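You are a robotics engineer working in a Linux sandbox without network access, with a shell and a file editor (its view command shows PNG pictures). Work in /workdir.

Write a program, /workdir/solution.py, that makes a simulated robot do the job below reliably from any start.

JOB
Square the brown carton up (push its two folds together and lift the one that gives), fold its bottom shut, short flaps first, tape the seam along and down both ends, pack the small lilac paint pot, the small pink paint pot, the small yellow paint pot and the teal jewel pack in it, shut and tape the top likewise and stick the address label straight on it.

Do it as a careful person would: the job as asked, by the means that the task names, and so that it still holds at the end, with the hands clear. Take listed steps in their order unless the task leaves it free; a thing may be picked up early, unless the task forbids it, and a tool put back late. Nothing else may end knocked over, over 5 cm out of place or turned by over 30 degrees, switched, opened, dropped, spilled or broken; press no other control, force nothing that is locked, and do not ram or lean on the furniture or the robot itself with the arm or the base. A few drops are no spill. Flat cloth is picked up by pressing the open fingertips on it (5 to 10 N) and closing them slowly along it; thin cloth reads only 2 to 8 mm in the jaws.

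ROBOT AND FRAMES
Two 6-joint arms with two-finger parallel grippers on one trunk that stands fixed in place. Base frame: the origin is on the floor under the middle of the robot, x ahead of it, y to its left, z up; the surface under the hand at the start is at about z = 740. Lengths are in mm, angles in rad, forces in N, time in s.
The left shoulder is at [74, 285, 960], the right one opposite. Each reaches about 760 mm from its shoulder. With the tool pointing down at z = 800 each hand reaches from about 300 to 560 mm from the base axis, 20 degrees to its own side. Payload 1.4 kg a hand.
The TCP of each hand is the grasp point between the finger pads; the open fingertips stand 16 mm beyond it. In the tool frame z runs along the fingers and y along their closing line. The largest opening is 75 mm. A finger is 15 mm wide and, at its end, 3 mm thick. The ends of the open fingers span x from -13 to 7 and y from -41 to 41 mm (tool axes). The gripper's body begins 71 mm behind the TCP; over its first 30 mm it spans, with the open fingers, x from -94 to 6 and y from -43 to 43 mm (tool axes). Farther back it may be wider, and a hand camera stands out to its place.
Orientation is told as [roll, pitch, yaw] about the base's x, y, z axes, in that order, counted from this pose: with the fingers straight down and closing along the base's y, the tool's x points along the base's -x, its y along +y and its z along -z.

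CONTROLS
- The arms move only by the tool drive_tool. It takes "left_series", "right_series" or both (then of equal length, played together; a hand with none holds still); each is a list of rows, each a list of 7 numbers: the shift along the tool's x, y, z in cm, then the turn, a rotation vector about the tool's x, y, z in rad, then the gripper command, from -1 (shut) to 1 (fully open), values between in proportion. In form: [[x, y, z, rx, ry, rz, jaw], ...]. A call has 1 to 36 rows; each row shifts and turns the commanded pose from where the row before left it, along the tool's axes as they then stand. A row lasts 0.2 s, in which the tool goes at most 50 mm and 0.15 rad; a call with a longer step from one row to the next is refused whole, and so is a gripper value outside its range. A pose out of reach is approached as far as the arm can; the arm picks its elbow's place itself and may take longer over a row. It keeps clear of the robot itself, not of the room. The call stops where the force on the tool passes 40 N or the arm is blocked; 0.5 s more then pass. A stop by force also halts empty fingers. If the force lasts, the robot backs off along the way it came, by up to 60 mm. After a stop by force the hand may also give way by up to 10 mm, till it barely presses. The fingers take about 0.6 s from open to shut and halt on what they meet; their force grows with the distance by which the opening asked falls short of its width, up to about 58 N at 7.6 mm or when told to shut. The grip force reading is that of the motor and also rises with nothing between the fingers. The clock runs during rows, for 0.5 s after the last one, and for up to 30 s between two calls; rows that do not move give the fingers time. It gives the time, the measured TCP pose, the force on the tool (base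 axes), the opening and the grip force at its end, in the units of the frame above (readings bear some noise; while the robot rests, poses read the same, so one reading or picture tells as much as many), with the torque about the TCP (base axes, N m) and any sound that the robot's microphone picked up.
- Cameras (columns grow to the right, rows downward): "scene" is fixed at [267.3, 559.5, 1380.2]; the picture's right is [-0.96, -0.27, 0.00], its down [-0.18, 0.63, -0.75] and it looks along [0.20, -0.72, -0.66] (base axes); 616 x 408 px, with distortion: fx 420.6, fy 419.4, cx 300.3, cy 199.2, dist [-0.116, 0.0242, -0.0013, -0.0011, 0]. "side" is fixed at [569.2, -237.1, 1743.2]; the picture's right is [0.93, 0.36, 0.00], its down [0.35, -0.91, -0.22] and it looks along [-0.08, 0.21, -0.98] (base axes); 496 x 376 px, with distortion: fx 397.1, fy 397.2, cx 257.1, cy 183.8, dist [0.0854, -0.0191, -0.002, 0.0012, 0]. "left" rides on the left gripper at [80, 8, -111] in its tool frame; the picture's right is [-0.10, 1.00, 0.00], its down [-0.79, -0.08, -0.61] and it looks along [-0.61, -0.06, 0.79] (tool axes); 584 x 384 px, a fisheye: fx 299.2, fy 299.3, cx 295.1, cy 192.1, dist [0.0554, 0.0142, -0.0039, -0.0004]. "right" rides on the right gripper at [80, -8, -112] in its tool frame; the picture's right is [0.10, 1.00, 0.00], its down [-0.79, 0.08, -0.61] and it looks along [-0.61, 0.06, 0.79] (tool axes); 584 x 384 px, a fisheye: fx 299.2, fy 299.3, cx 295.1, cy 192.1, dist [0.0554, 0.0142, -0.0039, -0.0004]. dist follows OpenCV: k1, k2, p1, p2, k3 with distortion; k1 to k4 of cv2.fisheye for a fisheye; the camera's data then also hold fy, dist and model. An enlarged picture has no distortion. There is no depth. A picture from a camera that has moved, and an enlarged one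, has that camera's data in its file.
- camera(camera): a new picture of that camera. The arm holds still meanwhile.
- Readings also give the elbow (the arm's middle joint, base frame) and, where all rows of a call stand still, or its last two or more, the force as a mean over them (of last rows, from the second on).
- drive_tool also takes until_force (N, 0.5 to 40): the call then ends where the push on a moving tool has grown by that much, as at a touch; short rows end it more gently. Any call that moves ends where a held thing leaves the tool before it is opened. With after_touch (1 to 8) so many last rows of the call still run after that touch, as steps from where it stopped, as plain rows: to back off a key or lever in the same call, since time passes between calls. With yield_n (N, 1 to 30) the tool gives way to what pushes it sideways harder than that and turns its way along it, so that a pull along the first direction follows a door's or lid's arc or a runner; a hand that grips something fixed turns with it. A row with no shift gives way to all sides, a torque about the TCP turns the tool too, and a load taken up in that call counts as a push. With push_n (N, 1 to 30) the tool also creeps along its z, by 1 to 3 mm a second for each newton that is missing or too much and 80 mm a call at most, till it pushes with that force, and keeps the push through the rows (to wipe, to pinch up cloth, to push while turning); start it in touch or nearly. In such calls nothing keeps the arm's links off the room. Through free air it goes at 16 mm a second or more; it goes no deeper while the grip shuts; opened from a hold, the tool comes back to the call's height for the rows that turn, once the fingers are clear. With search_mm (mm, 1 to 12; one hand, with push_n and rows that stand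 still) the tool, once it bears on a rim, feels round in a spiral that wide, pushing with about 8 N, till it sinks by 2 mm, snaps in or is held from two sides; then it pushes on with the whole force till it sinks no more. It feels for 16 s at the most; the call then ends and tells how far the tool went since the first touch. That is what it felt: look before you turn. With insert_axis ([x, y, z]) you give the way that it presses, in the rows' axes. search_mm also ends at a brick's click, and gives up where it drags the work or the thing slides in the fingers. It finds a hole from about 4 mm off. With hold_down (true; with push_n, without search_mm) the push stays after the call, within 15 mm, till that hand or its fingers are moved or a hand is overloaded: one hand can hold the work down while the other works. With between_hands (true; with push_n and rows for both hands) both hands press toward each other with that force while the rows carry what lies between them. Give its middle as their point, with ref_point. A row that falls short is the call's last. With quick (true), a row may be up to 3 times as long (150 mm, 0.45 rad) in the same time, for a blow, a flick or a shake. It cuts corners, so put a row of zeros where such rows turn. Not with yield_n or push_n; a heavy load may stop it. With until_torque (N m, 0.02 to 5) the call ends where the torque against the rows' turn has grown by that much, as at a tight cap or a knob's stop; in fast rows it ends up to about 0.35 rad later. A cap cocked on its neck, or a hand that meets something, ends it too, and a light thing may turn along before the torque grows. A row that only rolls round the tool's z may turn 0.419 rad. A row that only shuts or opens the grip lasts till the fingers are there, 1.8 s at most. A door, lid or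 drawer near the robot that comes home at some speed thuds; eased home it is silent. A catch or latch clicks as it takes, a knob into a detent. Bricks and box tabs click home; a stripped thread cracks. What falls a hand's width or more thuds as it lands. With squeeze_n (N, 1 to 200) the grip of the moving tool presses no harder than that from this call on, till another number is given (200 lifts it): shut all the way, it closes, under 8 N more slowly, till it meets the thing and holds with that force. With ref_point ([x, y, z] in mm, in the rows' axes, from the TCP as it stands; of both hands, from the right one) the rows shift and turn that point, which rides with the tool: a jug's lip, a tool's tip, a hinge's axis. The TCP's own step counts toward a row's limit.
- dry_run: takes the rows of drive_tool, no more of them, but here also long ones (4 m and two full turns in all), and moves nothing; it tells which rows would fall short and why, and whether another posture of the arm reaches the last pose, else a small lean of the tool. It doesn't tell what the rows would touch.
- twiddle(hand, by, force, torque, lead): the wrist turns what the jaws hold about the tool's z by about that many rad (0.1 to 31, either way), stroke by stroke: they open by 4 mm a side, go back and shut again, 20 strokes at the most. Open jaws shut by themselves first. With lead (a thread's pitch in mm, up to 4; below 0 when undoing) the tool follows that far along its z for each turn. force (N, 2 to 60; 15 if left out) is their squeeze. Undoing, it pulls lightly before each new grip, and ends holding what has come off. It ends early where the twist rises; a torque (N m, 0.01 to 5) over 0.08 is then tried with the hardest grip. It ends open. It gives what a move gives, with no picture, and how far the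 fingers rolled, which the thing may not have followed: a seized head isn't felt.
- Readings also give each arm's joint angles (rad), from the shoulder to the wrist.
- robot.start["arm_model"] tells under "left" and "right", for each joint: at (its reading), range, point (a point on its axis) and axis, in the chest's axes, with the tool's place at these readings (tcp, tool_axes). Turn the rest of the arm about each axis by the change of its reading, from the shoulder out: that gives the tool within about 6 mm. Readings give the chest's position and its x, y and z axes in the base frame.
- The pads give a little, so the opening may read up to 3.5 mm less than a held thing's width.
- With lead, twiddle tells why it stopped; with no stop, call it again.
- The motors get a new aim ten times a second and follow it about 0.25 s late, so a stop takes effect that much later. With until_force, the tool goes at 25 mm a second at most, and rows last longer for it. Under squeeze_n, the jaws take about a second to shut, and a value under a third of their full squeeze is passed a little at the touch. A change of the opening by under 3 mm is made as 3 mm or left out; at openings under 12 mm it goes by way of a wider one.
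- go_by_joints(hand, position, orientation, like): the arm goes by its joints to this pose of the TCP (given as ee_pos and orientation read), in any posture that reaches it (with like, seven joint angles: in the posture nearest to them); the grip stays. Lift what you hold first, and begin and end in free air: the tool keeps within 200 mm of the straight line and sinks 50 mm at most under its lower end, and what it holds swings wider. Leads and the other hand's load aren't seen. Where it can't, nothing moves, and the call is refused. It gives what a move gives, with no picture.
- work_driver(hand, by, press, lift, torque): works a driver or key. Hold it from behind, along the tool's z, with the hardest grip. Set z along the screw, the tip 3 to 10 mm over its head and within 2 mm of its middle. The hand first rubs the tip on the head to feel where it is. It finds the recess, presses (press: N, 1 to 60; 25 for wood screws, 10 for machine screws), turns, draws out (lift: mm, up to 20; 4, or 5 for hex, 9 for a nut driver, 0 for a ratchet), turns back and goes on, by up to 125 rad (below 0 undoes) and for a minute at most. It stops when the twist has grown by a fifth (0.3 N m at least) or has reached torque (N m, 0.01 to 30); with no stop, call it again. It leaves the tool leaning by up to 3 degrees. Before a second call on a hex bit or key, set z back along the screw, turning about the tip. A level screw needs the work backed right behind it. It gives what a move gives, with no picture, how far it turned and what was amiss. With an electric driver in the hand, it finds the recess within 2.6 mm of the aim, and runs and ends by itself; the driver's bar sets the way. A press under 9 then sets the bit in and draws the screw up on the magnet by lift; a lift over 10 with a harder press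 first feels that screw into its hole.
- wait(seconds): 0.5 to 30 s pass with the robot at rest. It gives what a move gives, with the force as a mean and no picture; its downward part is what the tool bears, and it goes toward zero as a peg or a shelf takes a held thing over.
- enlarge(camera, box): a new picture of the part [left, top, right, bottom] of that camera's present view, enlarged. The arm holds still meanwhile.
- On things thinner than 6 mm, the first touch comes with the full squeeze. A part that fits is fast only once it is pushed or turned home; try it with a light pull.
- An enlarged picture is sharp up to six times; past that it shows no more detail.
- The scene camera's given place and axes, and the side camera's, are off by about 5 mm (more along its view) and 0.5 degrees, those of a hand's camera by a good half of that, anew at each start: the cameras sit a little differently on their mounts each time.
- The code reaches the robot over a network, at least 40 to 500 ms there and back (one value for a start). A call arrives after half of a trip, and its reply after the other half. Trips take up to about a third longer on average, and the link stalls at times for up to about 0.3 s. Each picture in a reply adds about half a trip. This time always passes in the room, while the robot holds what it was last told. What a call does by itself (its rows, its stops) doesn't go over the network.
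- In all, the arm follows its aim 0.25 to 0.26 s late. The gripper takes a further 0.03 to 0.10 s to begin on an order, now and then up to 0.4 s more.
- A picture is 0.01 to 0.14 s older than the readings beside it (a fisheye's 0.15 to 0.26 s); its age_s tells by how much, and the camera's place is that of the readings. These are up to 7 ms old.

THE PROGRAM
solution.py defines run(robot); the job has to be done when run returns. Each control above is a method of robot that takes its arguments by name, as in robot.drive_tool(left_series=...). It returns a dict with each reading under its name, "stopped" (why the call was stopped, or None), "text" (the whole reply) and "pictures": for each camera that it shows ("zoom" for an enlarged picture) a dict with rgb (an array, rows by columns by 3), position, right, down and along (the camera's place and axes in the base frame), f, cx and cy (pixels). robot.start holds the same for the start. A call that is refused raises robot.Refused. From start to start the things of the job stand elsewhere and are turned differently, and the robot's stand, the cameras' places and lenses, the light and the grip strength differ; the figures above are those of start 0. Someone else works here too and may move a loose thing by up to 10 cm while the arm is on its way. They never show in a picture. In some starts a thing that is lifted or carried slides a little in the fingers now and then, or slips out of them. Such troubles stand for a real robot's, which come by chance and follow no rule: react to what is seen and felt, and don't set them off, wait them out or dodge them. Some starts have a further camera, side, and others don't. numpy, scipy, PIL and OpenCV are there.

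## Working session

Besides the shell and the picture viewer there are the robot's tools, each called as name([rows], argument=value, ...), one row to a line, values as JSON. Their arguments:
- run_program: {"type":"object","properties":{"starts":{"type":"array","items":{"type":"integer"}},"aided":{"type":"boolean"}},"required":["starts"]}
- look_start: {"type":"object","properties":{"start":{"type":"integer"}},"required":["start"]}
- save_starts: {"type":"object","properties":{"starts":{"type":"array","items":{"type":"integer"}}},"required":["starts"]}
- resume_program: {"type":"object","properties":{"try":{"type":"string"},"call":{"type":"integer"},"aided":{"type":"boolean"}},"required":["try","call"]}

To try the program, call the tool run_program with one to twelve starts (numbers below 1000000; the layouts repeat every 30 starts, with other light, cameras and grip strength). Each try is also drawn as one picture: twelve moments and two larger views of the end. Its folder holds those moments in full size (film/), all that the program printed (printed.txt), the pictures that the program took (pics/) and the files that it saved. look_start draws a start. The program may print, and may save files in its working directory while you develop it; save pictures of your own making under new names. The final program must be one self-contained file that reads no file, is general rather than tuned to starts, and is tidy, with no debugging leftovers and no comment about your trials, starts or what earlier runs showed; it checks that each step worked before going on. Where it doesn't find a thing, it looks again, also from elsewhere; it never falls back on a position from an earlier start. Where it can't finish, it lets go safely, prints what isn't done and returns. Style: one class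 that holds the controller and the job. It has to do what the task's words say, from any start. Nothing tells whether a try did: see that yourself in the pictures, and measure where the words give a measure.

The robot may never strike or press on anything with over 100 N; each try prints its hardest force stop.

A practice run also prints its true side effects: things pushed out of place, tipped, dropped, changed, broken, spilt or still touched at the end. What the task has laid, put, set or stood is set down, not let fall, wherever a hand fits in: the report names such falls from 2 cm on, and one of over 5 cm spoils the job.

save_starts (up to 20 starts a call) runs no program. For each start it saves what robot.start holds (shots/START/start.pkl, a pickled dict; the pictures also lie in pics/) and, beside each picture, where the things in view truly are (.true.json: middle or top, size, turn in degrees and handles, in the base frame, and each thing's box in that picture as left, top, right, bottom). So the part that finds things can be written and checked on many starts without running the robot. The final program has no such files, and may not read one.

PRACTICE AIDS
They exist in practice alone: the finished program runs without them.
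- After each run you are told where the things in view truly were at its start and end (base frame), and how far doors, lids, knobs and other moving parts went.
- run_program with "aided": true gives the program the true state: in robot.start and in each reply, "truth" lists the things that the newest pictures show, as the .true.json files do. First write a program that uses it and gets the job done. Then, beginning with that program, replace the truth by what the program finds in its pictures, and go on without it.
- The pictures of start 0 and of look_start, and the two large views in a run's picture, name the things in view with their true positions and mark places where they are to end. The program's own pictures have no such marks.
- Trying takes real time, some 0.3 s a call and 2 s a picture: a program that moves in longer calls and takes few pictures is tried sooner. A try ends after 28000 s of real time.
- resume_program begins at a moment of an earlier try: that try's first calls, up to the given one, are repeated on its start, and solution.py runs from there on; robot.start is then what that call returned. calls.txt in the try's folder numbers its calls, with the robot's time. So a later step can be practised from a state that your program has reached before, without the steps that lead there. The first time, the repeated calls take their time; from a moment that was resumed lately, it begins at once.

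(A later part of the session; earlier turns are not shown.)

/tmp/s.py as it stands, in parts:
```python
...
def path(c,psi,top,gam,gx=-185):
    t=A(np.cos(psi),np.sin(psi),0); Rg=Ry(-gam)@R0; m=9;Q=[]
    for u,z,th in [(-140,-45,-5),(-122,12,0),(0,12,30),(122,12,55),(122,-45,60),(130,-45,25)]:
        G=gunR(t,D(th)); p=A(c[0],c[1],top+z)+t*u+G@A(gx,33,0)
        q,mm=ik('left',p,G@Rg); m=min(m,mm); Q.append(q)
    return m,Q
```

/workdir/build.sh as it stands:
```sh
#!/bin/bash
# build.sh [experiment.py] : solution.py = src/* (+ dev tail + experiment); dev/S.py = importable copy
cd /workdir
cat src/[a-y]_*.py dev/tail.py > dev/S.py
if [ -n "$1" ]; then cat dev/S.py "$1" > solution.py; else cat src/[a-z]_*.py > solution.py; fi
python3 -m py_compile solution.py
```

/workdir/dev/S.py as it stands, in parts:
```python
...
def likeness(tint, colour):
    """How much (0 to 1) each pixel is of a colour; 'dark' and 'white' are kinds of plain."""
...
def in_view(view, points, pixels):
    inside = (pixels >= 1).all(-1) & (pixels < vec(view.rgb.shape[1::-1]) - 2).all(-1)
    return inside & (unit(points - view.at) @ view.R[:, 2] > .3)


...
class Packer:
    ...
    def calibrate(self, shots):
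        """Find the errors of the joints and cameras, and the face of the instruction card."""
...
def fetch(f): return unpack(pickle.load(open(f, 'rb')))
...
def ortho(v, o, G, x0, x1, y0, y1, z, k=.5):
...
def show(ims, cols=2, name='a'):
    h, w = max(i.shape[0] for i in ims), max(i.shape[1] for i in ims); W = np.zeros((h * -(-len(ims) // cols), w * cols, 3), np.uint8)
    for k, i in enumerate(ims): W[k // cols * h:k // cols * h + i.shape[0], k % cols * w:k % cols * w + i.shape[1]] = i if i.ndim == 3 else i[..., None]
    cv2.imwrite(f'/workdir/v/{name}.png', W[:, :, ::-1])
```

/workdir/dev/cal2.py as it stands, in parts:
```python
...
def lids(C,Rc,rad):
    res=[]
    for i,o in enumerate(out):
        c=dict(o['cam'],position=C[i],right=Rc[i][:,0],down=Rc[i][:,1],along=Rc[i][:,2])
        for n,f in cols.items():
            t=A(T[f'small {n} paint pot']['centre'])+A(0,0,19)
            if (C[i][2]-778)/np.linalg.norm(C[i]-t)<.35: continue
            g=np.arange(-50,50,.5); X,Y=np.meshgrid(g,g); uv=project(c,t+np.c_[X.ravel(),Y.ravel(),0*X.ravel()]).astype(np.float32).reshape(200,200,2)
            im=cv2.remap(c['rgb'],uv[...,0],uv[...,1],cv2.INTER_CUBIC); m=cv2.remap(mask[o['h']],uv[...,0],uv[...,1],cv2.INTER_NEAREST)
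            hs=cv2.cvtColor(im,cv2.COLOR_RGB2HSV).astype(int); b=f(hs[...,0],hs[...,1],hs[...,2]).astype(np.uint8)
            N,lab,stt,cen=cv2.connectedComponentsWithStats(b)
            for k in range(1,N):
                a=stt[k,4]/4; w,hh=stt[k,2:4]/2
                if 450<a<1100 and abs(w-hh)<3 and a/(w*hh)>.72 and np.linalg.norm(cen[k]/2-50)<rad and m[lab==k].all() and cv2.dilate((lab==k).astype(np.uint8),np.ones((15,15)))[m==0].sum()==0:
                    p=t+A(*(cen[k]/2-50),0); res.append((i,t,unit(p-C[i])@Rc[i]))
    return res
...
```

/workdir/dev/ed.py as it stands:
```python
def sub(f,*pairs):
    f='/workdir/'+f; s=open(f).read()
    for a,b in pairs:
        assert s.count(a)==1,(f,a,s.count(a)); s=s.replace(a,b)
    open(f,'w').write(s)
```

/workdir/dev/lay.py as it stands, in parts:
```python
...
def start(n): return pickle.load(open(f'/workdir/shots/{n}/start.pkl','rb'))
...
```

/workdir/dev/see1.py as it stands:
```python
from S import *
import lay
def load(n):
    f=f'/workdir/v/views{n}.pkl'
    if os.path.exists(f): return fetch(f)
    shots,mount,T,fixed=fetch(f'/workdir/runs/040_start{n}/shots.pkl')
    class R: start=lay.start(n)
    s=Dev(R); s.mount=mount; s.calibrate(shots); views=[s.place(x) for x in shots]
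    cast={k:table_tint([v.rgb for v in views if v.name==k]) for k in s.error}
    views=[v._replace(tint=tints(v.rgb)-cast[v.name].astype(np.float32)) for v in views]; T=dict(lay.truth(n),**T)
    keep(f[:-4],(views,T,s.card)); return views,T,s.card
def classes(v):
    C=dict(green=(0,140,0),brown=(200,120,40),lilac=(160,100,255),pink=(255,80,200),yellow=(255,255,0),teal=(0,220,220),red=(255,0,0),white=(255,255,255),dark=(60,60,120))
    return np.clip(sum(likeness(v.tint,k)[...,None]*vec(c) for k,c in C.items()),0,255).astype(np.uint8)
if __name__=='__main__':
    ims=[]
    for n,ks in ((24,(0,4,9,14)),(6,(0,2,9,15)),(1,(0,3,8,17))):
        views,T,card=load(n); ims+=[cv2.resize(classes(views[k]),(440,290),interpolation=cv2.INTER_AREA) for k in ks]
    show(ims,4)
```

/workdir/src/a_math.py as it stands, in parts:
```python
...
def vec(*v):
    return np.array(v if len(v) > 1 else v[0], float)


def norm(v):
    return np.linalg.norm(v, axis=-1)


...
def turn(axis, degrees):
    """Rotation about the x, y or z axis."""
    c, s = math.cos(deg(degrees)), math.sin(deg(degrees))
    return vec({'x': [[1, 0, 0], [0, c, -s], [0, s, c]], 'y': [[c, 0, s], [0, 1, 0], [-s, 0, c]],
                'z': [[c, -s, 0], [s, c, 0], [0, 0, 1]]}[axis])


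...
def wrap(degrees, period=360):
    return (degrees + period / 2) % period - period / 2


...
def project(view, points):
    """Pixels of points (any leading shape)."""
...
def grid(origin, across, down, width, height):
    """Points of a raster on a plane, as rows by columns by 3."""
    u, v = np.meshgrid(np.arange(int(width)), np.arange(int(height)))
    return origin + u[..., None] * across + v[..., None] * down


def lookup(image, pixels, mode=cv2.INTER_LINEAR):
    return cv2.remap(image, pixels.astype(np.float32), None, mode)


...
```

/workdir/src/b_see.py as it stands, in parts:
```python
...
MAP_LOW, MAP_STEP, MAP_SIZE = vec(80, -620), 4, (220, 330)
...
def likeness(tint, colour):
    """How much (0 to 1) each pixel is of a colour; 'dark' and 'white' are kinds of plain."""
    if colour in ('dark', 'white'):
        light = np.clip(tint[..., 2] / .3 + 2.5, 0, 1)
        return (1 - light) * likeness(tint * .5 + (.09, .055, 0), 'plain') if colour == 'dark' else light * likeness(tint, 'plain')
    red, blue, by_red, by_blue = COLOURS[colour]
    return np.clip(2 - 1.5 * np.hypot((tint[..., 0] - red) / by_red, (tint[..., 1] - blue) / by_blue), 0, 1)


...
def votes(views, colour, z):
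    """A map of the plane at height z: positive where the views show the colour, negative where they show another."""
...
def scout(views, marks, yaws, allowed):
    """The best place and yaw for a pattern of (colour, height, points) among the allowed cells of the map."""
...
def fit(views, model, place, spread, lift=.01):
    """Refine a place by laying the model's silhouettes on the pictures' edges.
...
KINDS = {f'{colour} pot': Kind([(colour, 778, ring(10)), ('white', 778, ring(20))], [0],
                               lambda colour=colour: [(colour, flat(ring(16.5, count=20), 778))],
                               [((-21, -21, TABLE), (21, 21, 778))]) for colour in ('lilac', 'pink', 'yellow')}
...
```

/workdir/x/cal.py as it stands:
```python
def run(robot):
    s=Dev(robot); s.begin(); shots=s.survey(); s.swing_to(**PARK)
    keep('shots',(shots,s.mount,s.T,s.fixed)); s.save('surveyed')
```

```bash
cd /workdir; for f in x/gunlib.py x/long.py x/gun3.py x/gun4.py x/tape1.py x/tape2.py x/tape3.py x/flip3.py x/lab1.py x/lab2.py; do echo "#### $f"; cat $f; done; cat dev/lay.py
```

```text
#### x/gunlib.py
GRIP=vec(-190,33,-4); FLIP=aim(0,0,180)
def gun_axes(travel,lean):
    t=heading(travel); x=-UP*np.cos(deg(lean))-t*np.sin(deg(lean)); z=np.cross(UP,t); return np.c_[x,np.cross(z,x),z]
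def gunT(s):
    t=s.T['red tape gun']; G=turn('z',t['yaw']); return vec(t['centre'])+G@vec(141.5,-50,0),G
def gl(s):
    t=s.fresh.get('red tape gun'); log('   gun',t and {k:t[k] for k in t if k in('centre','yaw','tilt','handles')})
def up(w,d): return w._replace(p=w.p+d*UP)
def bar(c,psi,along,az=94,tilt=82,over=22,z=918.7,N=0,lift=0):
    R=aim(az,tilt); P=vec(c[0],c[1],z+lift)+heading(psi)*along+heading(az)*over
    return Way(P-R@vec(7,0,16),R,0,-N*UP)
def roller(P,psi,lean,F=(0,0,0)):
    G=gun_axes(psi,lean); return Way(P+G@GRIP,G@FLIP,0,vec(F))
def inhand(s):
    t=s.fresh.get('red tape gun')
    if t: p,R=s.pose('left'); log('   in hand: centre',(vec(t['centre'])-p)@R,'(48.5 -17 -4) handle',(vec(t['handles'][0])-p)@R,'(-45 0 -4)')
def barway(c,psi,along,a,az=94,tilt=84,N=None,lift=0,over=13):
    R=aim(az,tilt); k=77-76*np.sin(deg(a))+over
    P=vec(c[0],c[1],918.7+76*np.cos(deg(a))+lift)+heading(psi)*along+heading(az)*k/np.sin(deg(az-psi))
    return Way(P-R@vec(7,0,16),R,0,-UP*(0 if lift else np.interp(a,[47,90],[3,18]) if N is None else N))
def others(s): log('   other',[(n,{k:v for k,v in t.items() if k not in('name','box')}) for n,t in s.fresh.items() if not re.search('pot|pack|carton|gun|label|shirt',n)])
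def tipway(P,az,tilt,F=(0,0,0),roll=0):
    R=aim(az,tilt,roll); return Way(vec(P)-R[:,2]*16,R,0,vec(F))
def clear(h,w,B,skip=0):
    sp=body(chain(h,inverse(h,w[0],w[1])[0]),w.jaw or 0); d=np.min([clearance(sp,b) for b in B],0); loc=(sp[:,:3]-w[0])@w[1]
    d[loc[:,2]>16-skip]=999; k=d.argmin(); return '%.0f@%s'%(d[k],loc[k].round().astype(int).tolist())
def tipR(P,R,F=(0,0,0)): return Way(vec(P)-R[:,2]*16,R,0,vec(F))
def world24(s,gun=None):
    I=np.eye(3); B=lambda x,y,a,sx,sy,h: [block(vec(x,y,TABLE),turn('z',a),(-sx/2,-sy/2,0),(sx/2,sy/2,h))]
    s.things.update(lilac=B(312,-321,0,45,45,38),pink=B(469,-315,0,45,45,38),yellow=B(297,-185,0,45,45,38),pack=B(377,-411,26,70,45,26),feeder=B(615,-314,-96,120,145,75),
      wall=[block(np.zeros(3),I,(0,-900,0),(1500,-555,2000))],card=[block(vec(770,60,0),turn('z',-10),(-130,-200,0),(130,200,1000))])
    if gun: s.things['gun']=B(*gun,307,125,58)
def cartonB(c,psi,h): return [block(vec(c[0],c[1],TABLE),turn('z',psi),(-114,-79,0),(114,79,h))]
def tipgap(s,h,w,B,skip=22):
    sp=body(chain(h,s.solve(h,w)[0]),w.jaw or 0); return min(clearance(sp[(sp[:,:3]-w[0])@w[1][:,2]<16-skip],b).min() for b in B)
#### x/long.py
def edge(c,psi,h,a,along,az,N=7.5,lift=0,z=917,reach=13):
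    e=heading(psi-90*SIDE[h]); u=e*np.sin(deg(a))+UP*np.cos(deg(a)); n=e*np.cos(deg(a))-UP*np.sin(deg(a))
    P=vec(c[0],c[1],z)-e*77+u*76-n*1.7*min(a/30,1)+heading(psi)*along
    R=aim(az,np.interp(a,[0,50,90],[92,86,78])); 
    return Way(P+lift*UP-R@vec(7,0,16-reach),R,0,np.zeros(3) if lift else n*N*min(1,(a+3)/8)-u*np.interp(a,[0,20,70],[11,9,0]))
def run(robot):
    s=resume(robot,n=117); s.look('side'); s.bl(); c,psi=vec(411,21,0),39
    AZ={'left':-55,'right':92}; AL={'left':15,'right':-15}
    W=lambda a,**k:{h:edge(c,psi,h,a,AL[h],AZ[h],**k) for h in HANDS}
    log([marg(h,[W(a)[h] for a in range(0,91,10)]) for h in HANDS])
    log(s.goal)
    s.swing_to(**{h:[w._replace(p=w.p+heading(psi+90*SIDE[h])*d+dz*UP,R=aim(AZ[h],t)) for d,dz,t in ((55,-30,65),(50,35,88))] for h,w in W(0,lift=10).items()})
    s.swing_to(**W(0,lift=45)); s.move(**W(0,lift=8),hold=1); s.settle(*HANDS); s.report(*HANDS); zoom(s,'scene',vec(411,21,950),110); s.bl(); s.save('over edges')
    s.move(**{h:w._replace(force=-11*UP) for h,w in W(0).items()},hold=1); s.report(*HANDS); zoom(s,'scene',vec(411,21,950),110)
    for a in (8,16,26,38,50,62,76,90):
        s.move(**W(a),step=8); s.report(*HANDS); s.bl(a)
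        if a in(26,62,90): zoom(s,'scene',vec(411,21,950),110); s.bl(a)
    s.save('long shut')
MOCKPOSE={'left':Way(vec(355,90,975),aim(-51,50)),'right':Way(vec(465,-48,975),aim(100,50))}
#### x/gun3.py
exec(open('/workdir/x/gunlib.py').read())
def run(robot):
    s=resume(robot,'047_start24',142); s.verbose=True
    s.look('left'); gl(s); o,G=gunT(s)
    w=Way(o+G@GRIP,G@aim(0,5),55)
    s.swing_to(left=up(w,60)); s.move(left=up(w,40)); s.settle('left');s.report('left'); s.move(left=w,step=10,hold=1); s.settle('left'); s.report('left'); s.grip('left',0)
    s.load['left']=(4.3,vec(-70,0,6)); G2=turn('z',56); w2=Way(vec(295,225,w.p[2]),G2@aim(0,5),0)
    s.move(left=[up(w,20)._replace(jaw=0),up(w2,20)],step=12,swing=.07); s.move(left=up(w2,3),step=6); s.settle('left'); s.load['left']=None; s.move(left=w2,hold=1)
    s.grip('left',55); s.move(left=up(w2,80)._replace(jaw=55),hold=3); s.look('left'); gl(s); o,G=gunT(s)
    w=Way(o+G@GRIP,G@FLIP,55); s.swing_to(left=up(w,80),hold=4); s.look('left'); gl(s); s.move(left=up(w,40),hold=3); s.look('left'); s.settle('left'); s.report('left'); s.look('left'); gl(s); s.save('over flipped')
    log(s.joints('left')[0]*10,s.bias['left']*1000)
MOCKT={'red tape gun':dict(centre=list(vec(295,225,769)+turn('z',56)@vec(190-141.5,17,0)),yaw=56)}
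#### x/gun4.py
exec(open('/workdir/x/gunlib.py').read())
def run(robot):
    s=resume(robot,'048_start24',166); s.verbose=True
    o,G=gunT(s); w=Way(o+G@GRIP,G@FLIP,55)
    for d in (25,15,8,0):
        s.move(left=up(w,d),step=5,hold=2)
    s.look('left'); gl(s); zoom(s,'scene',w.p,60)
    s.grip('left',0); s.look('left'); gl(s)
    s.save('flipped grip'); s.load['left']=(4.3,vec(70,0,0)); s.contact['left']=vec(190,33,-4)
    s.move(left=up(w,120)._replace(jaw=0),step=12,hold=3); s.look('left'); gl(s)
    s.swing_to(left=roller(vec(330,150,1040),39,10),hold=4); s.look('left'); gl(s); zoom(s,'scene',vec(330,150,1100),130)
    s.save('gun up')
MOCKT={'red tape gun':dict(centre=list(vec(295,225,769)+turn('z',56)@vec(190-141.5,17,0)),yaw=56)}
#### x/tape1.py
exec(open('/workdir/x/gunlib.py').read())
GRIP=vec(-206,33,-6)
def run(robot):
    s=resume(robot,'049_start24',179); s.verbose=True; c,psi=vec(409,24,0),39; t=heading(psi); n=heading(psi+90); s.contact['left']=vec(206,33,-6)
    R=aim(90,60); W=lambda d,z: Way(c-t*92+n*d+UP*z-R[:,2]*16,R,0)
    s.swing_to(right=W(-130,900)); s.move(right=[W(-100,835),W(-38,835),W(-100,835),W(-160,960)],step=12); s.call('camera',camera='side'); s.bl(); c,psi=boxT(s); c[2]=0; psi=wrap(psi,180); t=heading(psi)
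    s.swing_to(left=roller(c-t*170+UP*1000+heading(psi+90)*30,psi,0),right=barway(c,psi,40,47,lift=60))
    s.move(right=barway(c,psi,40,47,lift=20)); s.settle('right')
    s.move(right=[barway(c,psi,40,a) for a in (47,58,68,78,90)],step=8,hold=2); zoom(s,'side',c+UP*917,60); s.bl('bar'); c,psi=boxT(s); c[2]=0; psi=wrap(psi,180); t=heading(psi)
    P=lambda a,z: c+t*a+UP*z
    s.move(left=[roller(P(-150,940),psi,0),roller(P(-140,862),psi,0)],step=20); s.settle('left'); zoom(s,'side',c+UP*917,60); inhand(s); s.c,s.psi=c,psi; s.save('at wall')
    s.move(left=roller(P(-126,862),psi,0,t*4),step=5,hold=3); zoom(s,'side',c+UP*917,60); inhand(s); s.bl()
    s.move(left=roller(P(-126,915),psi,0,t*4),step=5,hold=1); zoom(s,'side',c+UP*917,60); s.bl(); others(s)
    s.move(left=[roller(P(-114-12*np.cos(deg(a)),919+12*np.sin(deg(a))),psi,a/9,(t*np.cos(deg(a))*4-UP*np.sin(deg(a))*6)) for a in (0,30,60,90)],step=4)
    s.move(left=roller(P(-65,931),psi,10,-UP*10),step=5,hold=1); zoom(s,'side',c+UP*917,60); zoom(s,'scene',c+UP*917,90); s.bl(); inhand(s); others(s)
    s.save('on top')
MOCKT={'brown carton inside':dict(top=[400,35,911],yaw=21)}
#### x/tape2.py
exec(open('/workdir/x/gunlib.py').read())
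GRIP=vec(-198,33,-7)
def run(robot):
    s=resume(robot,'051_start24',201); s.verbose=True; c,psi=s.c,s.psi; t=heading(psi); s.contact['left']=vec(198,33,-7); Z=np.zeros(3)
    P=lambda a,z: c+t*a+UP*z
    def shot(): zoom(s,'scene',P(40,917),90); s.bl(); inhand(s)
    s.move(left=roller(P(-45,931),psi,10,-UP*12+t*1),step=5)
    g=s.goal['right']; s.move(right=[Way(force=Z),Way(g.p+20*UP),Way(g.p+40*UP-g.R[:,2]*90)],step=15); shot()
    s.move(left=roller(P(95,931),psi,10,-UP*12+t*1),step=8); shot()
    s.swing_to(right=barway(c,psi,-45,90,lift=25)); s.move(right=barway(c,psi,-45,90,N=15),step=8,hold=1); shot(); s.save('at far edge')
    s.move(left=roller(P(105,931),psi,55,-UP*4+t*1),step=8); shot()
    s.move(left=[roller(P(113+12*np.sin(deg(a)),919+12*np.cos(deg(a))),psi,55,(-t*np.sin(deg(a))*3-UP*np.cos(deg(a))*3)) for a in (0,30,60,90)],step=4); shot()
    s.move(left=roller(P(125,862),psi,58,-t*3.5),step=5,hold=1); shot(); s.save('down the end')
    for th in (45,35,25):
        s.move(left=roller(P(125+max(0,(40-th)*.45),862),psi,th,-t*3.5),step=5,hold=1); shot()
    s.save('leaned')
#### x/tape3.py
exec(open('/workdir/x/gunlib.py').read())
GRIP=vec(-198,33,-7)
def run(robot):
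    s=resume(robot,'052_start24',221); s.verbose=True; c,psi=s.c,s.psi; t=heading(psi); Z=np.zeros(3)
    P=lambda a,z: c+t*a+UP*z
    s.move(left=[roller(P(135,862),psi,30),roller(P(160,875),psi,35),roller(P(150,960),psi,25)],step=10)
    s.swing_to(left=roller(vec(400,300,900),60,10))
    g=s.goal['right']; s.move(right=[Way(force=Z),Way(g.p+20*UP),Way(g.p+60*UP-g.R[:,2]*120)],step=15); zoom(s,'scene',P(40,900),90); s.bl(); zoom(s,'side',P(0,900),60); s.save('taped')
    for w in (peek(s,'right',P(-112,900),200,65,25),):
        log(w.p,marg('right',[w])); s.swing_to(right=[up(s.goal['right'],60),w],hold=5); s.look('right')
    zoom(s,'scene',vec(700,200,870),130)
#### x/flip3.py
exec(open('/workdir/x/gunlib.py').read())
def run(robot):
    s=resume(robot,'057_start24',245); s.verbose=True; c,psi=vec(380,37,0),28; t=heading(psi); n=heading(psi+90); B=s.things['carton']
    def W1(h,R,a,z,spin=0,gap=0,N=0): return tipR(c+t*a+UP*z+n*SIDE[h]*(80+gap),rot(n*deg(spin))@R,-n*SIDE[h]*N)
    A,Z0=-85,826; top=-15; r=220
    path=[(A,Z0,0),(A+15,880,-5),(A+45,935,-15),(top,972,-25),(top,972,10)]+[(top+r*np.sin(deg(f)),740+r*np.cos(deg(f)),10) for f in (10,20,30,38)]+[(top+140,880,10),(top+140,838,10)]
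    RR={}
    for h in HANDS:
        sc=lambda o:(lambda R:min(s.ease(h,[W1(h,R,A,Z0+10,0,30)]+[W1(h,R,*p) for p in path],('carton',*HANDS)),2.5*tipgap(s,h,W1(h,R,A,Z0),B)))(lean(psi+o[0],-SIDE[h]*o[1],o[2]))
        o=max(itertools.product((-45,-30,-15,0,15,30),(45,55,65,75),(-15,0,15,30,45)),key=sc); log(h,o,sc(o)); RR[h]=lean(psi+o[0],-SIDE[h]*o[1],o[2])
    W=lambda *a:{h:W1(h,RR[h],*a) for h in HANDS}
    s.move(**W(A,Z0+10,0,30)); s.move(**W(A,Z0,0,12)); s.settle(*HANDS); s.bl(); s.save('beside')
    s.move(**W(A,Z0,0,0,5.5),step=4,hold=2); zoom(s,'scene',c+UP*880,130); s.bl()
    for p in path[1:]:
        s.move(**W(*p,0,5.5),step=8,swing=.05,hold=2); zoom(s,'scene',c+UP*880,130); s.bl(vec(p))
    s.move(**W(*p,25,0),step=8,hold=2); zoom(s,'scene',c+UP*880,130); s.bl()
    s.save('flipped')
#### x/lab1.py
exec(open('/workdir/x/gunlib.py').read())
def lab(s): log('   label',[{k:t[k] for k in t if k in('centre','yaw','tilt','size','foot_top_z')} for n,t in s.fresh.items() if 'label' in n])
def run(robot):
    s=resume(robot,'060_start24',254); s.verbose=True; L=vec(601,-312,815); u=heading(-6); P=L-u*40
    for tilt in (55,65,75):
        for roll in (90,-90): log(tilt,roll,s.ease('right',[tipway(P-u*d,-6,tilt,roll=roll)._replace(jaw=30) for d in (0,40)],('feeder',)))
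    tilt,roll=max(itertools.product((65,),(90,-90)),key=lambda o:s.ease('right',[tipway(P-u*d,-6,o[0],roll=o[1])._replace(jaw=30) for d in (0,40)],('feeder',)))
    W=lambda d,z=0,jaw=30,t=tilt: tipway(P+u*d+UP*z,-6,t,roll=roll)._replace(jaw=jaw)
    def shot(): zoom(s,'scene',s.goal['right'].p+u*50,55); lab(s)
    s.travel(right=W(-40,15)); s.move(right=W(-25),step=8); s.settle('right'); shot(); s.move(right=W(0),step=6); s.settle('right'); shot(); s.look('right'); s.save('at label')
    s.grip('right',0); shot()
    for d,z in ((3,20),(8,45),(14,75),(14,120)):
        s.move(right=W(d,z,0),step=5,hold=2); shot()
    s.look('right'); s.save('label up')
#### x/lab2.py
exec(open('/workdir/x/gunlib.py').read())
def lab(s): log('   label',[list(t.get(k) for k in('centre','yaw','tilt','foot_top_z')) for n,t in s.fresh.items() if n=='address label'])
def run(robot):
    s=resume(robot,'061_start24',272); s.verbose=True; c,psi=vec(380,37,918.7),28; t=heading(psi); n=heading(psi+90); M=c-n*30
    W=lambda a,z,jaw=0,tilt=55: tipway(M+t*a+UP*z,psi,tilt,roll=-90)._replace(jaw=jaw)
    log([s.ease('right',[W(a,z)],('carton',)) for a,z in((-10,90),(-40,4))])
    def shot(): zoom(s,'scene',M+UP*20,65); lab(s); s.bl()
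    s.travel(right=W(-10,100)); s.settle('right'); shot()
    s.move(right=[W(-10,72),W(-22,52)],step=5,hold=1); shot()
    s.move(right=[W(-33,28),W(-40,6)],step=5,hold=1); shot(); s.save('laid')
    o=max(itertools.product((-90,-70,-50,-30),(35,50,65)),key=lambda o:s.ease('left',[tipway(M+t*a,*o) for a in(0,45)],('carton',))); L=lambda a,z=0,N=0: tipway(M+t*a+UP*(z+2),*o,-N*UP); log(o,s.ease('left',[L(0),L(45)],('carton',)))
    s.travel(left=L(40,40)); s.move(left=[L(40,8),L(40,0,6)],step=6,hold=2); s.move(left=L(5,0,6),step=6,hold=2); shot()
    s.move(right=W(-40,12,14),hold=3); shot(); s.move(right=W(-75,16,14),step=4,hold=1); shot(); s.move(right=W(-120,50,14),step=10); shot()
    s.move(left=L(-45,0,6),step=6,hold=2); shot(); s.move(left=[L(-45),L(-45,60)],step=10); s.travel(left=Way(vec(330,250,1000),aim(-20,20),75)); shot(); zoom(s,'side',M,50); lab(s)
from lib import *
import pickle,glob
def truth(n):
    T={}
    for f in glob.glob(f'/workdir/shots/{n}/pics/*.true.json'):
        d=json.load(open(f))
        for t in (d if isinstance(d,list) else d.get('things',d)): T[t['name']]=t
    return T
def start(n): return pickle.load(open(f'/workdir/shots/{n}/start.pkl','rb'))
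def orth(c,z=740,x0=100,x1=900,y0=-600,y1=700,k=4):
    X,Yy=np.meshgrid(np.arange(x1,x0,-k),np.arange(y1,y0,-k),indexing='ij')
    uv=project(c,np.c_[X.ravel(),Yy.ravel(),np.full(X.size,z)]).astype(np.float32).reshape(*X.shape,2)
    return cv2.remap(c['rgb'],uv[...,0],uv[...,1],cv2.INTER_LINEAR)
if __name__=='__main__':
    ims=[]
    for n in range(30):
        st=start(n); T=truth(n); k=4
        im=np.clip(orth(st['pictures']['scene'],k=k)*1.2,0,255).astype(np.uint8)
        px=lambda p:(int((700-p[1])/k),int((900-p[0])/k))
        def rect(c,yaw,a,b,col):
            R=Rz(D(yaw)); cv2.polylines(im,[np.array([px(A(c)+R@A(i*a/2,j*b/2,0)) for i,j in((1,1),(1,-1),(-1,-1),(-1,1))])],True,col,1)
        for nm,t in T.items():
            if 'pot' in nm or 'pack' in nm or 'feeder' in nm or 'gun' in nm: rect(t['centre'],t['yaw'],*t['size'][:2],(255,0,0) if 'gun' in nm else (0,0,255))
        t=T['brown carton']; rect(A(t['centre'])+Rz(D(t['yaw']))@A(75,0,0),t['yaw'],370,252,(255,255,0))
        for p in ((60,300),(60,-300),(400,0)): cv2.drawMarker(im,px(p),(255,255,255),cv2.MARKER_CROSS,8)
        cv2.putText(im,str(n),(3,14),0,.55,(255,255,0),2); ims.append(im)
        g=T.get('red tape gun'); print(n,t['centre'][:2],t['yaw'],g and (g['centre'][:2],g['yaw']),'side' in st['pictures'],A(st['pictures']['scene']['position']))
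    cv2.imwrite('/workdir/v/a.png',np.vstack([np.hstack(ims[i:i+5]) for i in range(0,30,5)])[:,:,::-1])
```

View /workdir/start0/pics/000_scene.png

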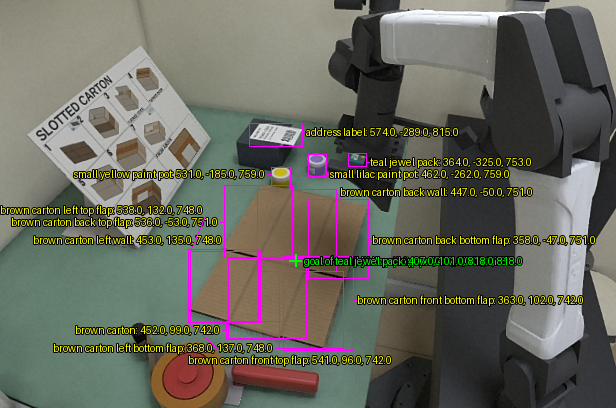

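```bash
cd /workdir/v; python3 ../dev/lay.py
```

```text
0 [452.0, 99.0] -92.0 None True [ 267.3  559.5 1380.2]
1 [515.0, 31.0] -119.0 ([392.0, 268.0], 14.0) True [ 678.3  340.9 1637.1]
2 [393.0, 5.0] -90.0 None True [ 575.   446.2 1391. ]
3 [462.0, 19.0] -74.0 None True [ 502.7  352.9 1615.4]
4 [438.0, 133.0] -25.0 None True [ 187.3  708.6 1439.5]
5 [497.0, 46.0] -98.0 None True [ 579.3  440.9 1596.7]
6 [415.0, 189.0] -31.0 ([274.0, 373.0], 53.0) True [ 316.7  761.8 1934.4]
7 [493.0, 55.0] -90.0 None True [ 351.   542.  1466.7]
8 [425.0, 34.0] -79.0 None True [ 308.9  837.9 1778.1]
9 [451.0, -1.0] -104.0 None True [ 624.4  536.6 1407.9]
10 [524.0, 26.0] -82.0 ([537.0, 264.0], 10.0) True [ 490.2  397.6 1620.2]
11 [382.0, 15.0] -53.0 None True [ 735.   453.7 1525.7]Traceback (most recent call last):
  File "/workdir/v/../dev/lay.py", line 24, in <module>
    t=T['brown carton']; rect(A(t['centre'])+Rz(D(t['yaw']))@A(75,0,0),t['yaw'],370,252,(255,255,0))
      ~^^^^^^^^^^^^^^^^
KeyError: 'brown carton'
```

View /workdir/v/a.png

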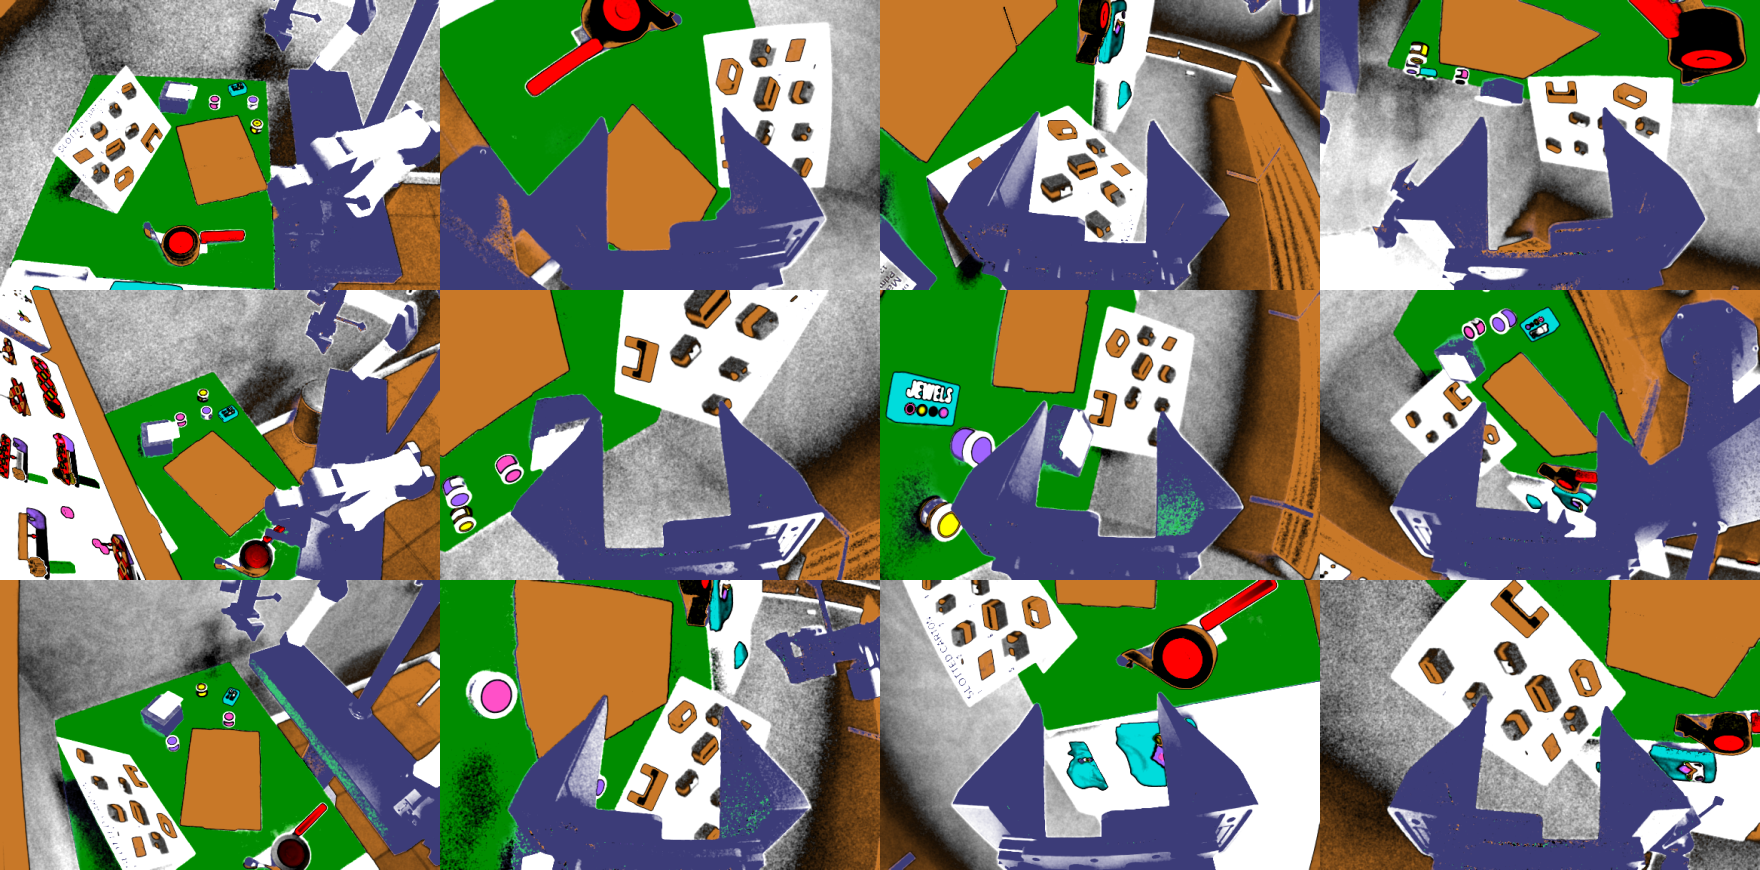

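```bash
cd /workdir; python3 - <<'E'
import sys; sys.path.insert(0,'dev')
from ed import sub
sub('src/b_see.py',"""    return np.clip(2 - 1.5 * np.hypot((tint[..., 0] - red) / by_red, (tint[..., 1] - blue) / by_blue), 0, 1)
""","""    like = np.clip(2 - 1.5 * np.hypot((tint[..., 0] - red) / by_red, (tint[..., 1] - blue) / by_blue), 0, 1)
    return like if colour not in ('green', 'brown') else like * np.clip(tint[..., 2] / .2 + 7, 0, 1)
""")
E
./build.sh x/cal.py; cat > dev/see2.py <<'E'
from see1 import *
def tr(T,name):
    if name=='tape gun':
        t=T['red tape gun']; G=turn('z',t['yaw']); return vec(t['centre'])+G@vec(141.5,-50,0),t['yaw']
    if name=='label': t=T['address label']; return vec(t['centre']),t['yaw']+90
    if name=='carton': t=T['brown carton']; return vec(t['centre']),t['yaw']+180
    t=[v for k,v in T.items() if k.endswith(name.replace(' pot',' paint pot'))][0]; return vec(t['centre']),t['yaw']
if __name__=='__main__':
  for n in (24,6,1):
    views,T,card=load(n); print(n,card)
    for name,k in KINDS.items():
        t0=time.process_time(); p=scout(views,k.marks,k.yaws,np.ones(MAP_SIZE,bool)); t1=time.process_time()
        q=fit(views,k.model,p,(15,12),lift=10); P,y=tr(T,name)
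        print('  %-11s'%name,'scout',(p.at-P)[:2],'%.0f %.2f'%(wrap(p.yaw-y,180),p.match),'fit',(q.at-P)[:2],'%.1f'%q.at[2],'%.1f %.2f'%(wrap(q.yaw-y,180),q.match),q.doubt,'%.1f %.1f'%(t1-t0,time.process_time()-t1))
E
cd v; python3 ../dev/see2.py
```

```text
24 (array([793.9,  19. , 890.5]), -16.575092328376808)
  lilac pot   scout [-4.  1.] 23 0.66 fit [-5.9  1. ] -3.5 23.9 0.91 [0.3 0.3 0.4 6.9] 0.6 0.1
  pink pot    scout [-5.  7.] 79 0.36 fit [-3.8  4.5] -8.0 80.1 0.83 [0.4 0.3 0.6 7.7] 0.5 0.1
  yellow pot  scout [-5.  1.] -76 0.63 fit [-5.4  2.7] -3.4 -75.2 0.51 [0.3 0.3 0.7 7.1] 0.5 0.1
  jewel pack  scout [275. 907.] 84 0.63 fit [283.4 907.2] -5.7 -87.2 0.38 [0.9 1.1 0.6 2.1] 0.5 0.1
  label       scout [-5. 12.] 0 0.73 fit [0.8 2.6] -12.0 0.7 0.38 [0.8 0.4 0.6 0.6] 0.6 0.1
  tape gun    scout [-10.    1.9] 0 0.65 fit [-8.   9.7] -8.9 1.5 0.47 [0.3 0.5 0.3 0.2] 0.6 0.3
6 (array([755.3, 389.1, 895.2]), 51.599848308906324)
  lilac pot   scout [-11.   1.] 33 0.39 fit [-7.  0.] -6.1 34.5 0.79 [0.4 0.3 0.3 6.9] 0.5 0.1
  pink pot    scout [ 74. 579.] -49 0.18 fit [ 73.7 578.5] -2.3 -48.8 0.07 [ 4.2  2.8  9.5 11.7] 0.5 0.1
  yellow pot  scout [-553.  695.] -75 0.13 fit [-553.  695.] 0.0 -75.0 0.00 [15. 15. 10. 12.] 0.5 0.1
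  jewel pack  scout [-365.  676.] 80 0.69 fit [-368.6  663.3] 8.4 -89.9 0.62 [2.3 3.7 1.3 2.5] 0.5 0.1
  label       scout [-307.  599.] -27 0.56 fit [-310.3  601.3] -8.9 -42.7 0.06 [3.3 5.1 2.  3.3] 0.5 0.1
  tape gun    scout [  0.9 -11.9] -3 0.74 fit [-4.3 -1.3] -2.6 -1.5 0.44 [0.5 0.7 0.5 0.3] 0.5 0.2
1 (array([781.7,   4.9, 893.5]), 12.362436834175313)
  lilac pot   scout [-5.  3.] -5 0.74 fit [-5.6  1.5] -0.5 -4.0 0.92 [0.4 0.3 0.4 7.3] 0.5 0.1
  pink pot    scout [-4.  2.] 63 0.76 fit [-5.3  0.8] 1.2 63.4 0.73 [0.2 0.2 0.4 5.9] 0.5 0.1
  yellow pot  scout [-6.  0.] -32 0.44 fit [-5.1 -6. ] -16.0 -31.5 0.49 [ 1.1  1.4  1.3 11.4] 0.5 0.1
  jewel pack  scout [291. 773.] -29 0.75 fit [313.4 772.9] -5.3 -40.5 0.46 [0.7 0.4 0.7 0.7] 0.5 0.1
  label       scout [-10.   3.] -1 0.80 fit [-3.4  4.5] -1.6 1.2 0.37 [0.8 0.9 0.6 1. ] 0.6 0.1
  tape gun    scout [-5.4  2.3] 0 0.79 fit [-8.1  6. ] -2.9 1.0 0.52 [0.2 0.5 0.3 0.2] 0.6 0.2Traceback (most recent call last):
  File "<stdin>", line 3, in <module>
  File "/workdir/dev/ed.py", line 3, in sub
    for a,b in pairs:
        ^^^
ValueError: too many values to unpack (expected 2)
```

```bash
cd /workdir; cat dev/ed.py; cat > dev/see3.py <<'E'
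from see2 import *
# rectified close-ups of things, in their fitted frames, from the nearest views
import sys
def closeups(n,name,z,box,k=.6,cnt=4):
    views,T,card=load(n); P,y=tr(T,name); G=turn('z',y); o=vec(P[0],P[1],0); c=o+G@vec((box[0]+box[1])/2,(box[2]+box[3])/2,z)
    ok=[v for v in views if in_view(v,c,project(v,c)) and likeness(lookup(v.tint,project(v,grid(c-vec(30,30,0),vec(6,0,0),vec(0,6,0),10,10))),'dark').mean()<.6]
    ok.sort(key=lambda v:norm(v.at-c)/(v.at[2]-z)*norm(v.at-c))
    return [ortho(v,o,G,*box,z,k) for v in ok[:cnt]]
if __name__=='__main__':
    show(closeups(24,'tape gun',798,(-320,40,-40,130),.8,2)+closeups(1,'tape gun',798,(-320,40,-40,130),.8,2)+closeups(24,'label',815,(-90,130,-80,80),.6,2)+closeups(1,'label',815,(-90,130,-80,80),.6,2)+closeups(6,'lilac pot',778,(-50,50,-50,50),.4,2)+closeups(6,'jewel pack',766,(-70,70,-50,50),.4,2),4)
E
cd v; python3 ../dev/see3.py
```

```text
def sub(f,*pairs):
    f='/workdir/'+f; s=open(f).read()
    for a,b in pairs:
        assert s.count(a)==1,(f,a,s.count(a)); s=s.replace(a,b)
    open(f,'w').write(s)
```

View /workdir/v/a.png

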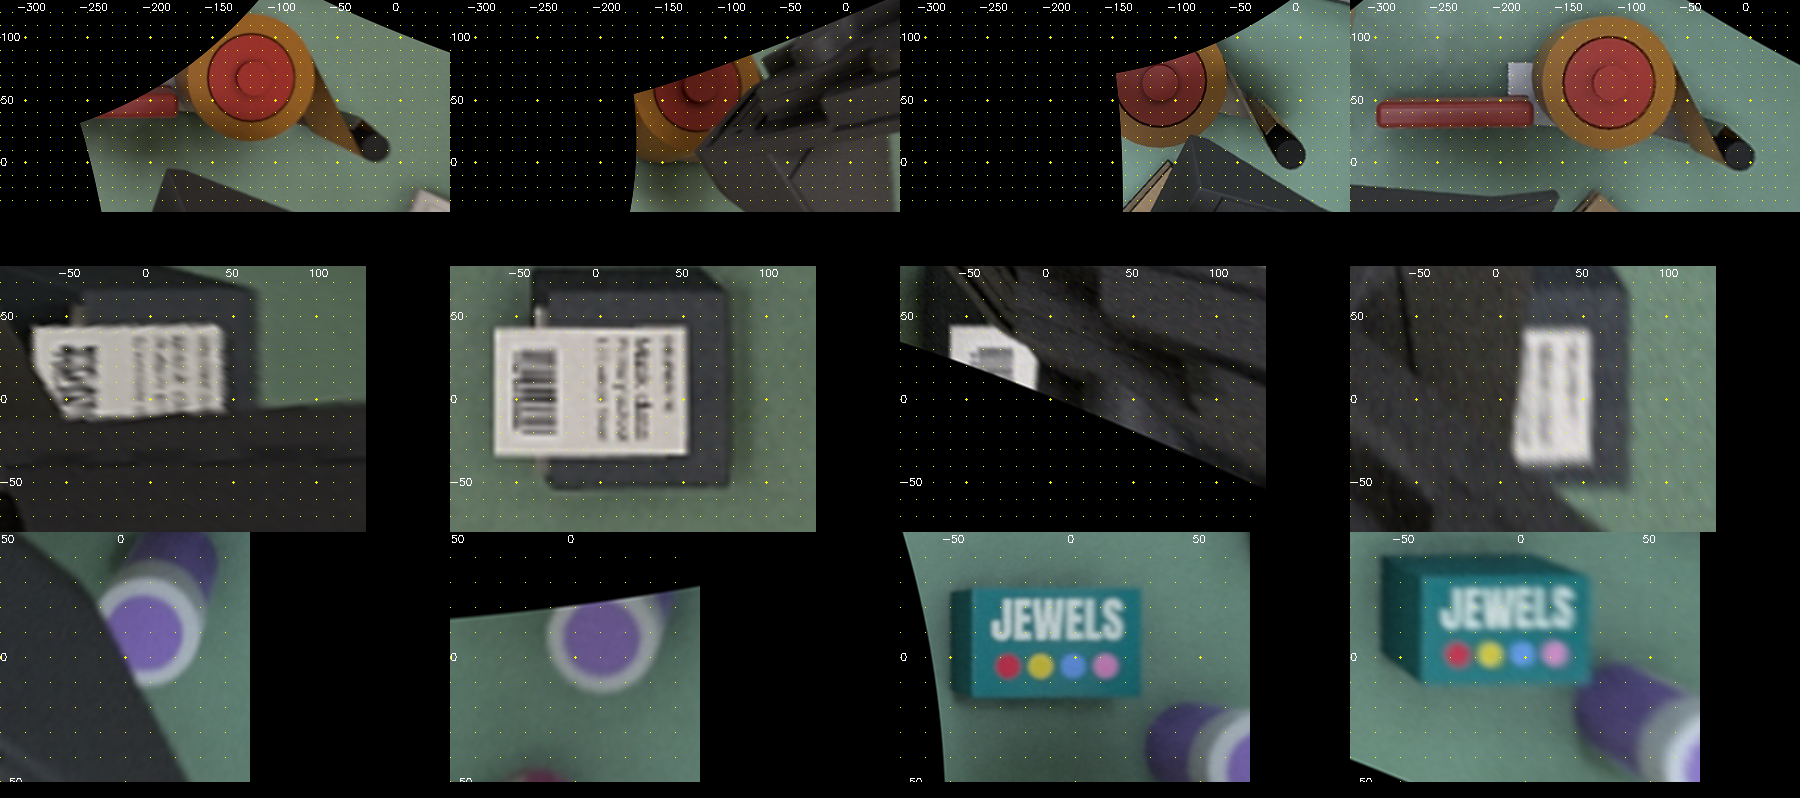

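```bash
cd /workdir; python3 - <<'E'
import sys; sys.path.insert(0,'dev')
from ed import sub
sub('src/b_see.py',("""    return np.clip(2 - 1.5 * np.hypot((tint[..., 0] - red) / by_red, (tint[..., 1] - blue) / by_blue), 0, 1)
""","""    like = np.clip(2 - 1.5 * np.hypot((tint[..., 0] - red) / by_red, (tint[..., 1] - blue) / by_blue), 0, 1)
    return like if colour not in ('green', 'brown') else like * np.clip(tint[..., 2] / .2 + 7, 0, 1)
"""))
E
./build.sh x/cal.py; cat > dev/t.py <<'E'
from see2 import *
ims=[]
for n in (24,6,1):
    shots,mount,T,fixed=fetch(f'/workdir/runs/040_start{n}/shots.pkl')
    class R: start=lay.start(n)
    class D(Dev):
        def adjust(s,*a): s.marks=super().adjust(*a); return s.marks
    s=D(R); s.mount=mount; s.calibrate(shots); m=s.marks[s.marks[:,2]<770]; views=load(n)[0]
    g=votes(views,'green',740); ij=np.clip(((m[:,:2]-MAP_LOW)/MAP_STEP).astype(int),0,vec(MAP_SIZE).astype(int)-1); on=ndimage.minimum_filter(g,5)[ij[:,0],ij[:,1]]>.5
    print(n,len(m),on.sum())
    im=cv2.resize(np.dstack([np.clip(g*100+110,0,255).astype(np.uint8)]*3),None,fx=2,fy=2)
    for p,(i,j),o in zip(m,ij,on): cv2.putText(im,'%d'%(p[2]-740),(2*j,2*i),0,.25,(255,0,0) if o else (0,0,255))
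    ims.append(im)
    for v in views: pass
show(ims,2)
E
cd v; python3 ../dev/t.py
```

```text
24 64 0
6 45 0
1 49 0
```

View /workdir/v/a.png

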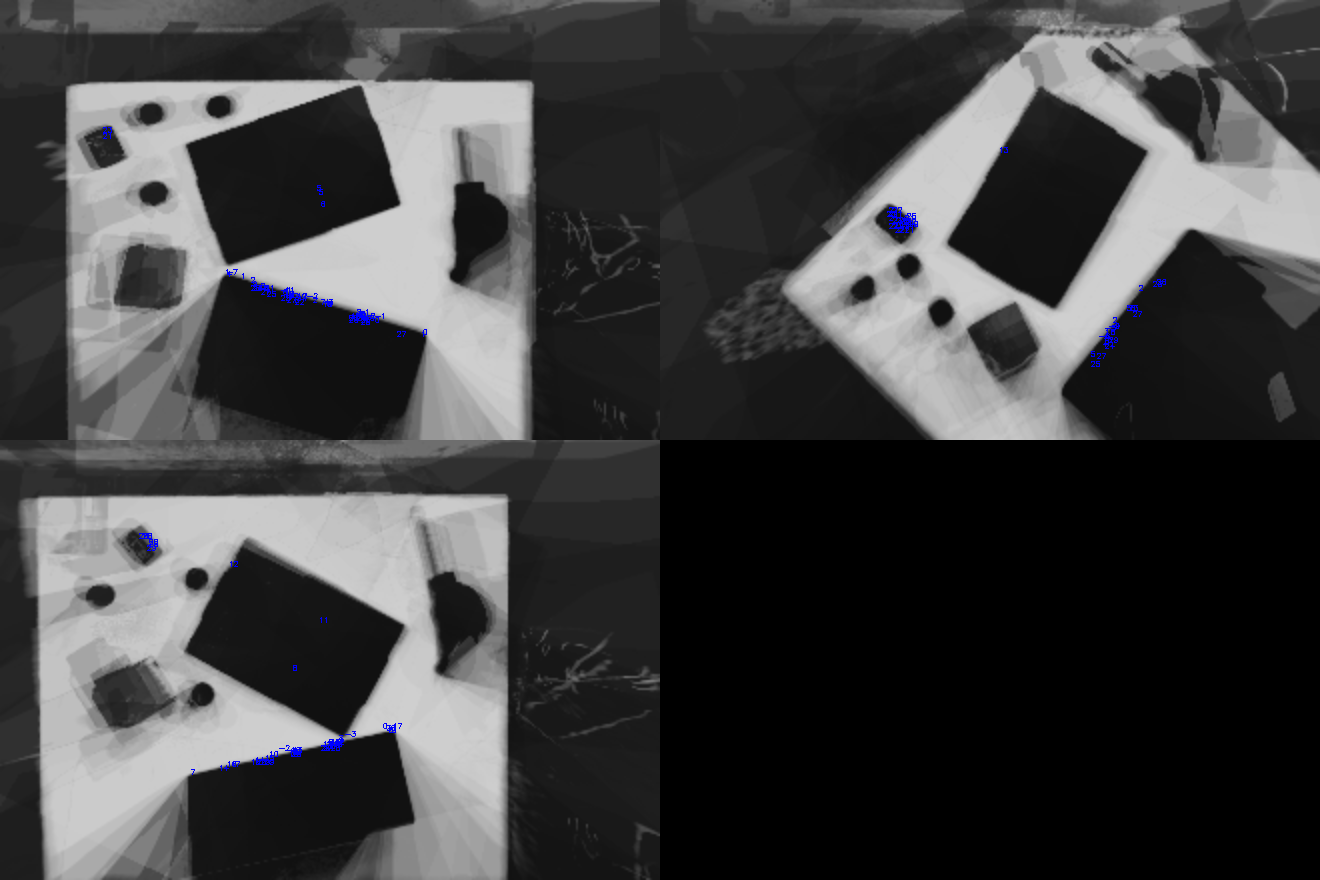

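```bash
cd /workdir; cat x/cal.py; ./build.sh x/cal.py; ls runs | tail -5
```

```text
def run(robot):
    s=Dev(robot); s.begin(); shots=s.survey(); s.swing_to(**PARK)
    keep('shots',(shots,s.mount,s.T,s.fixed)); s.save('surveyed')
058_start24
059_start24
060_start24
061_start24
062_start24
```

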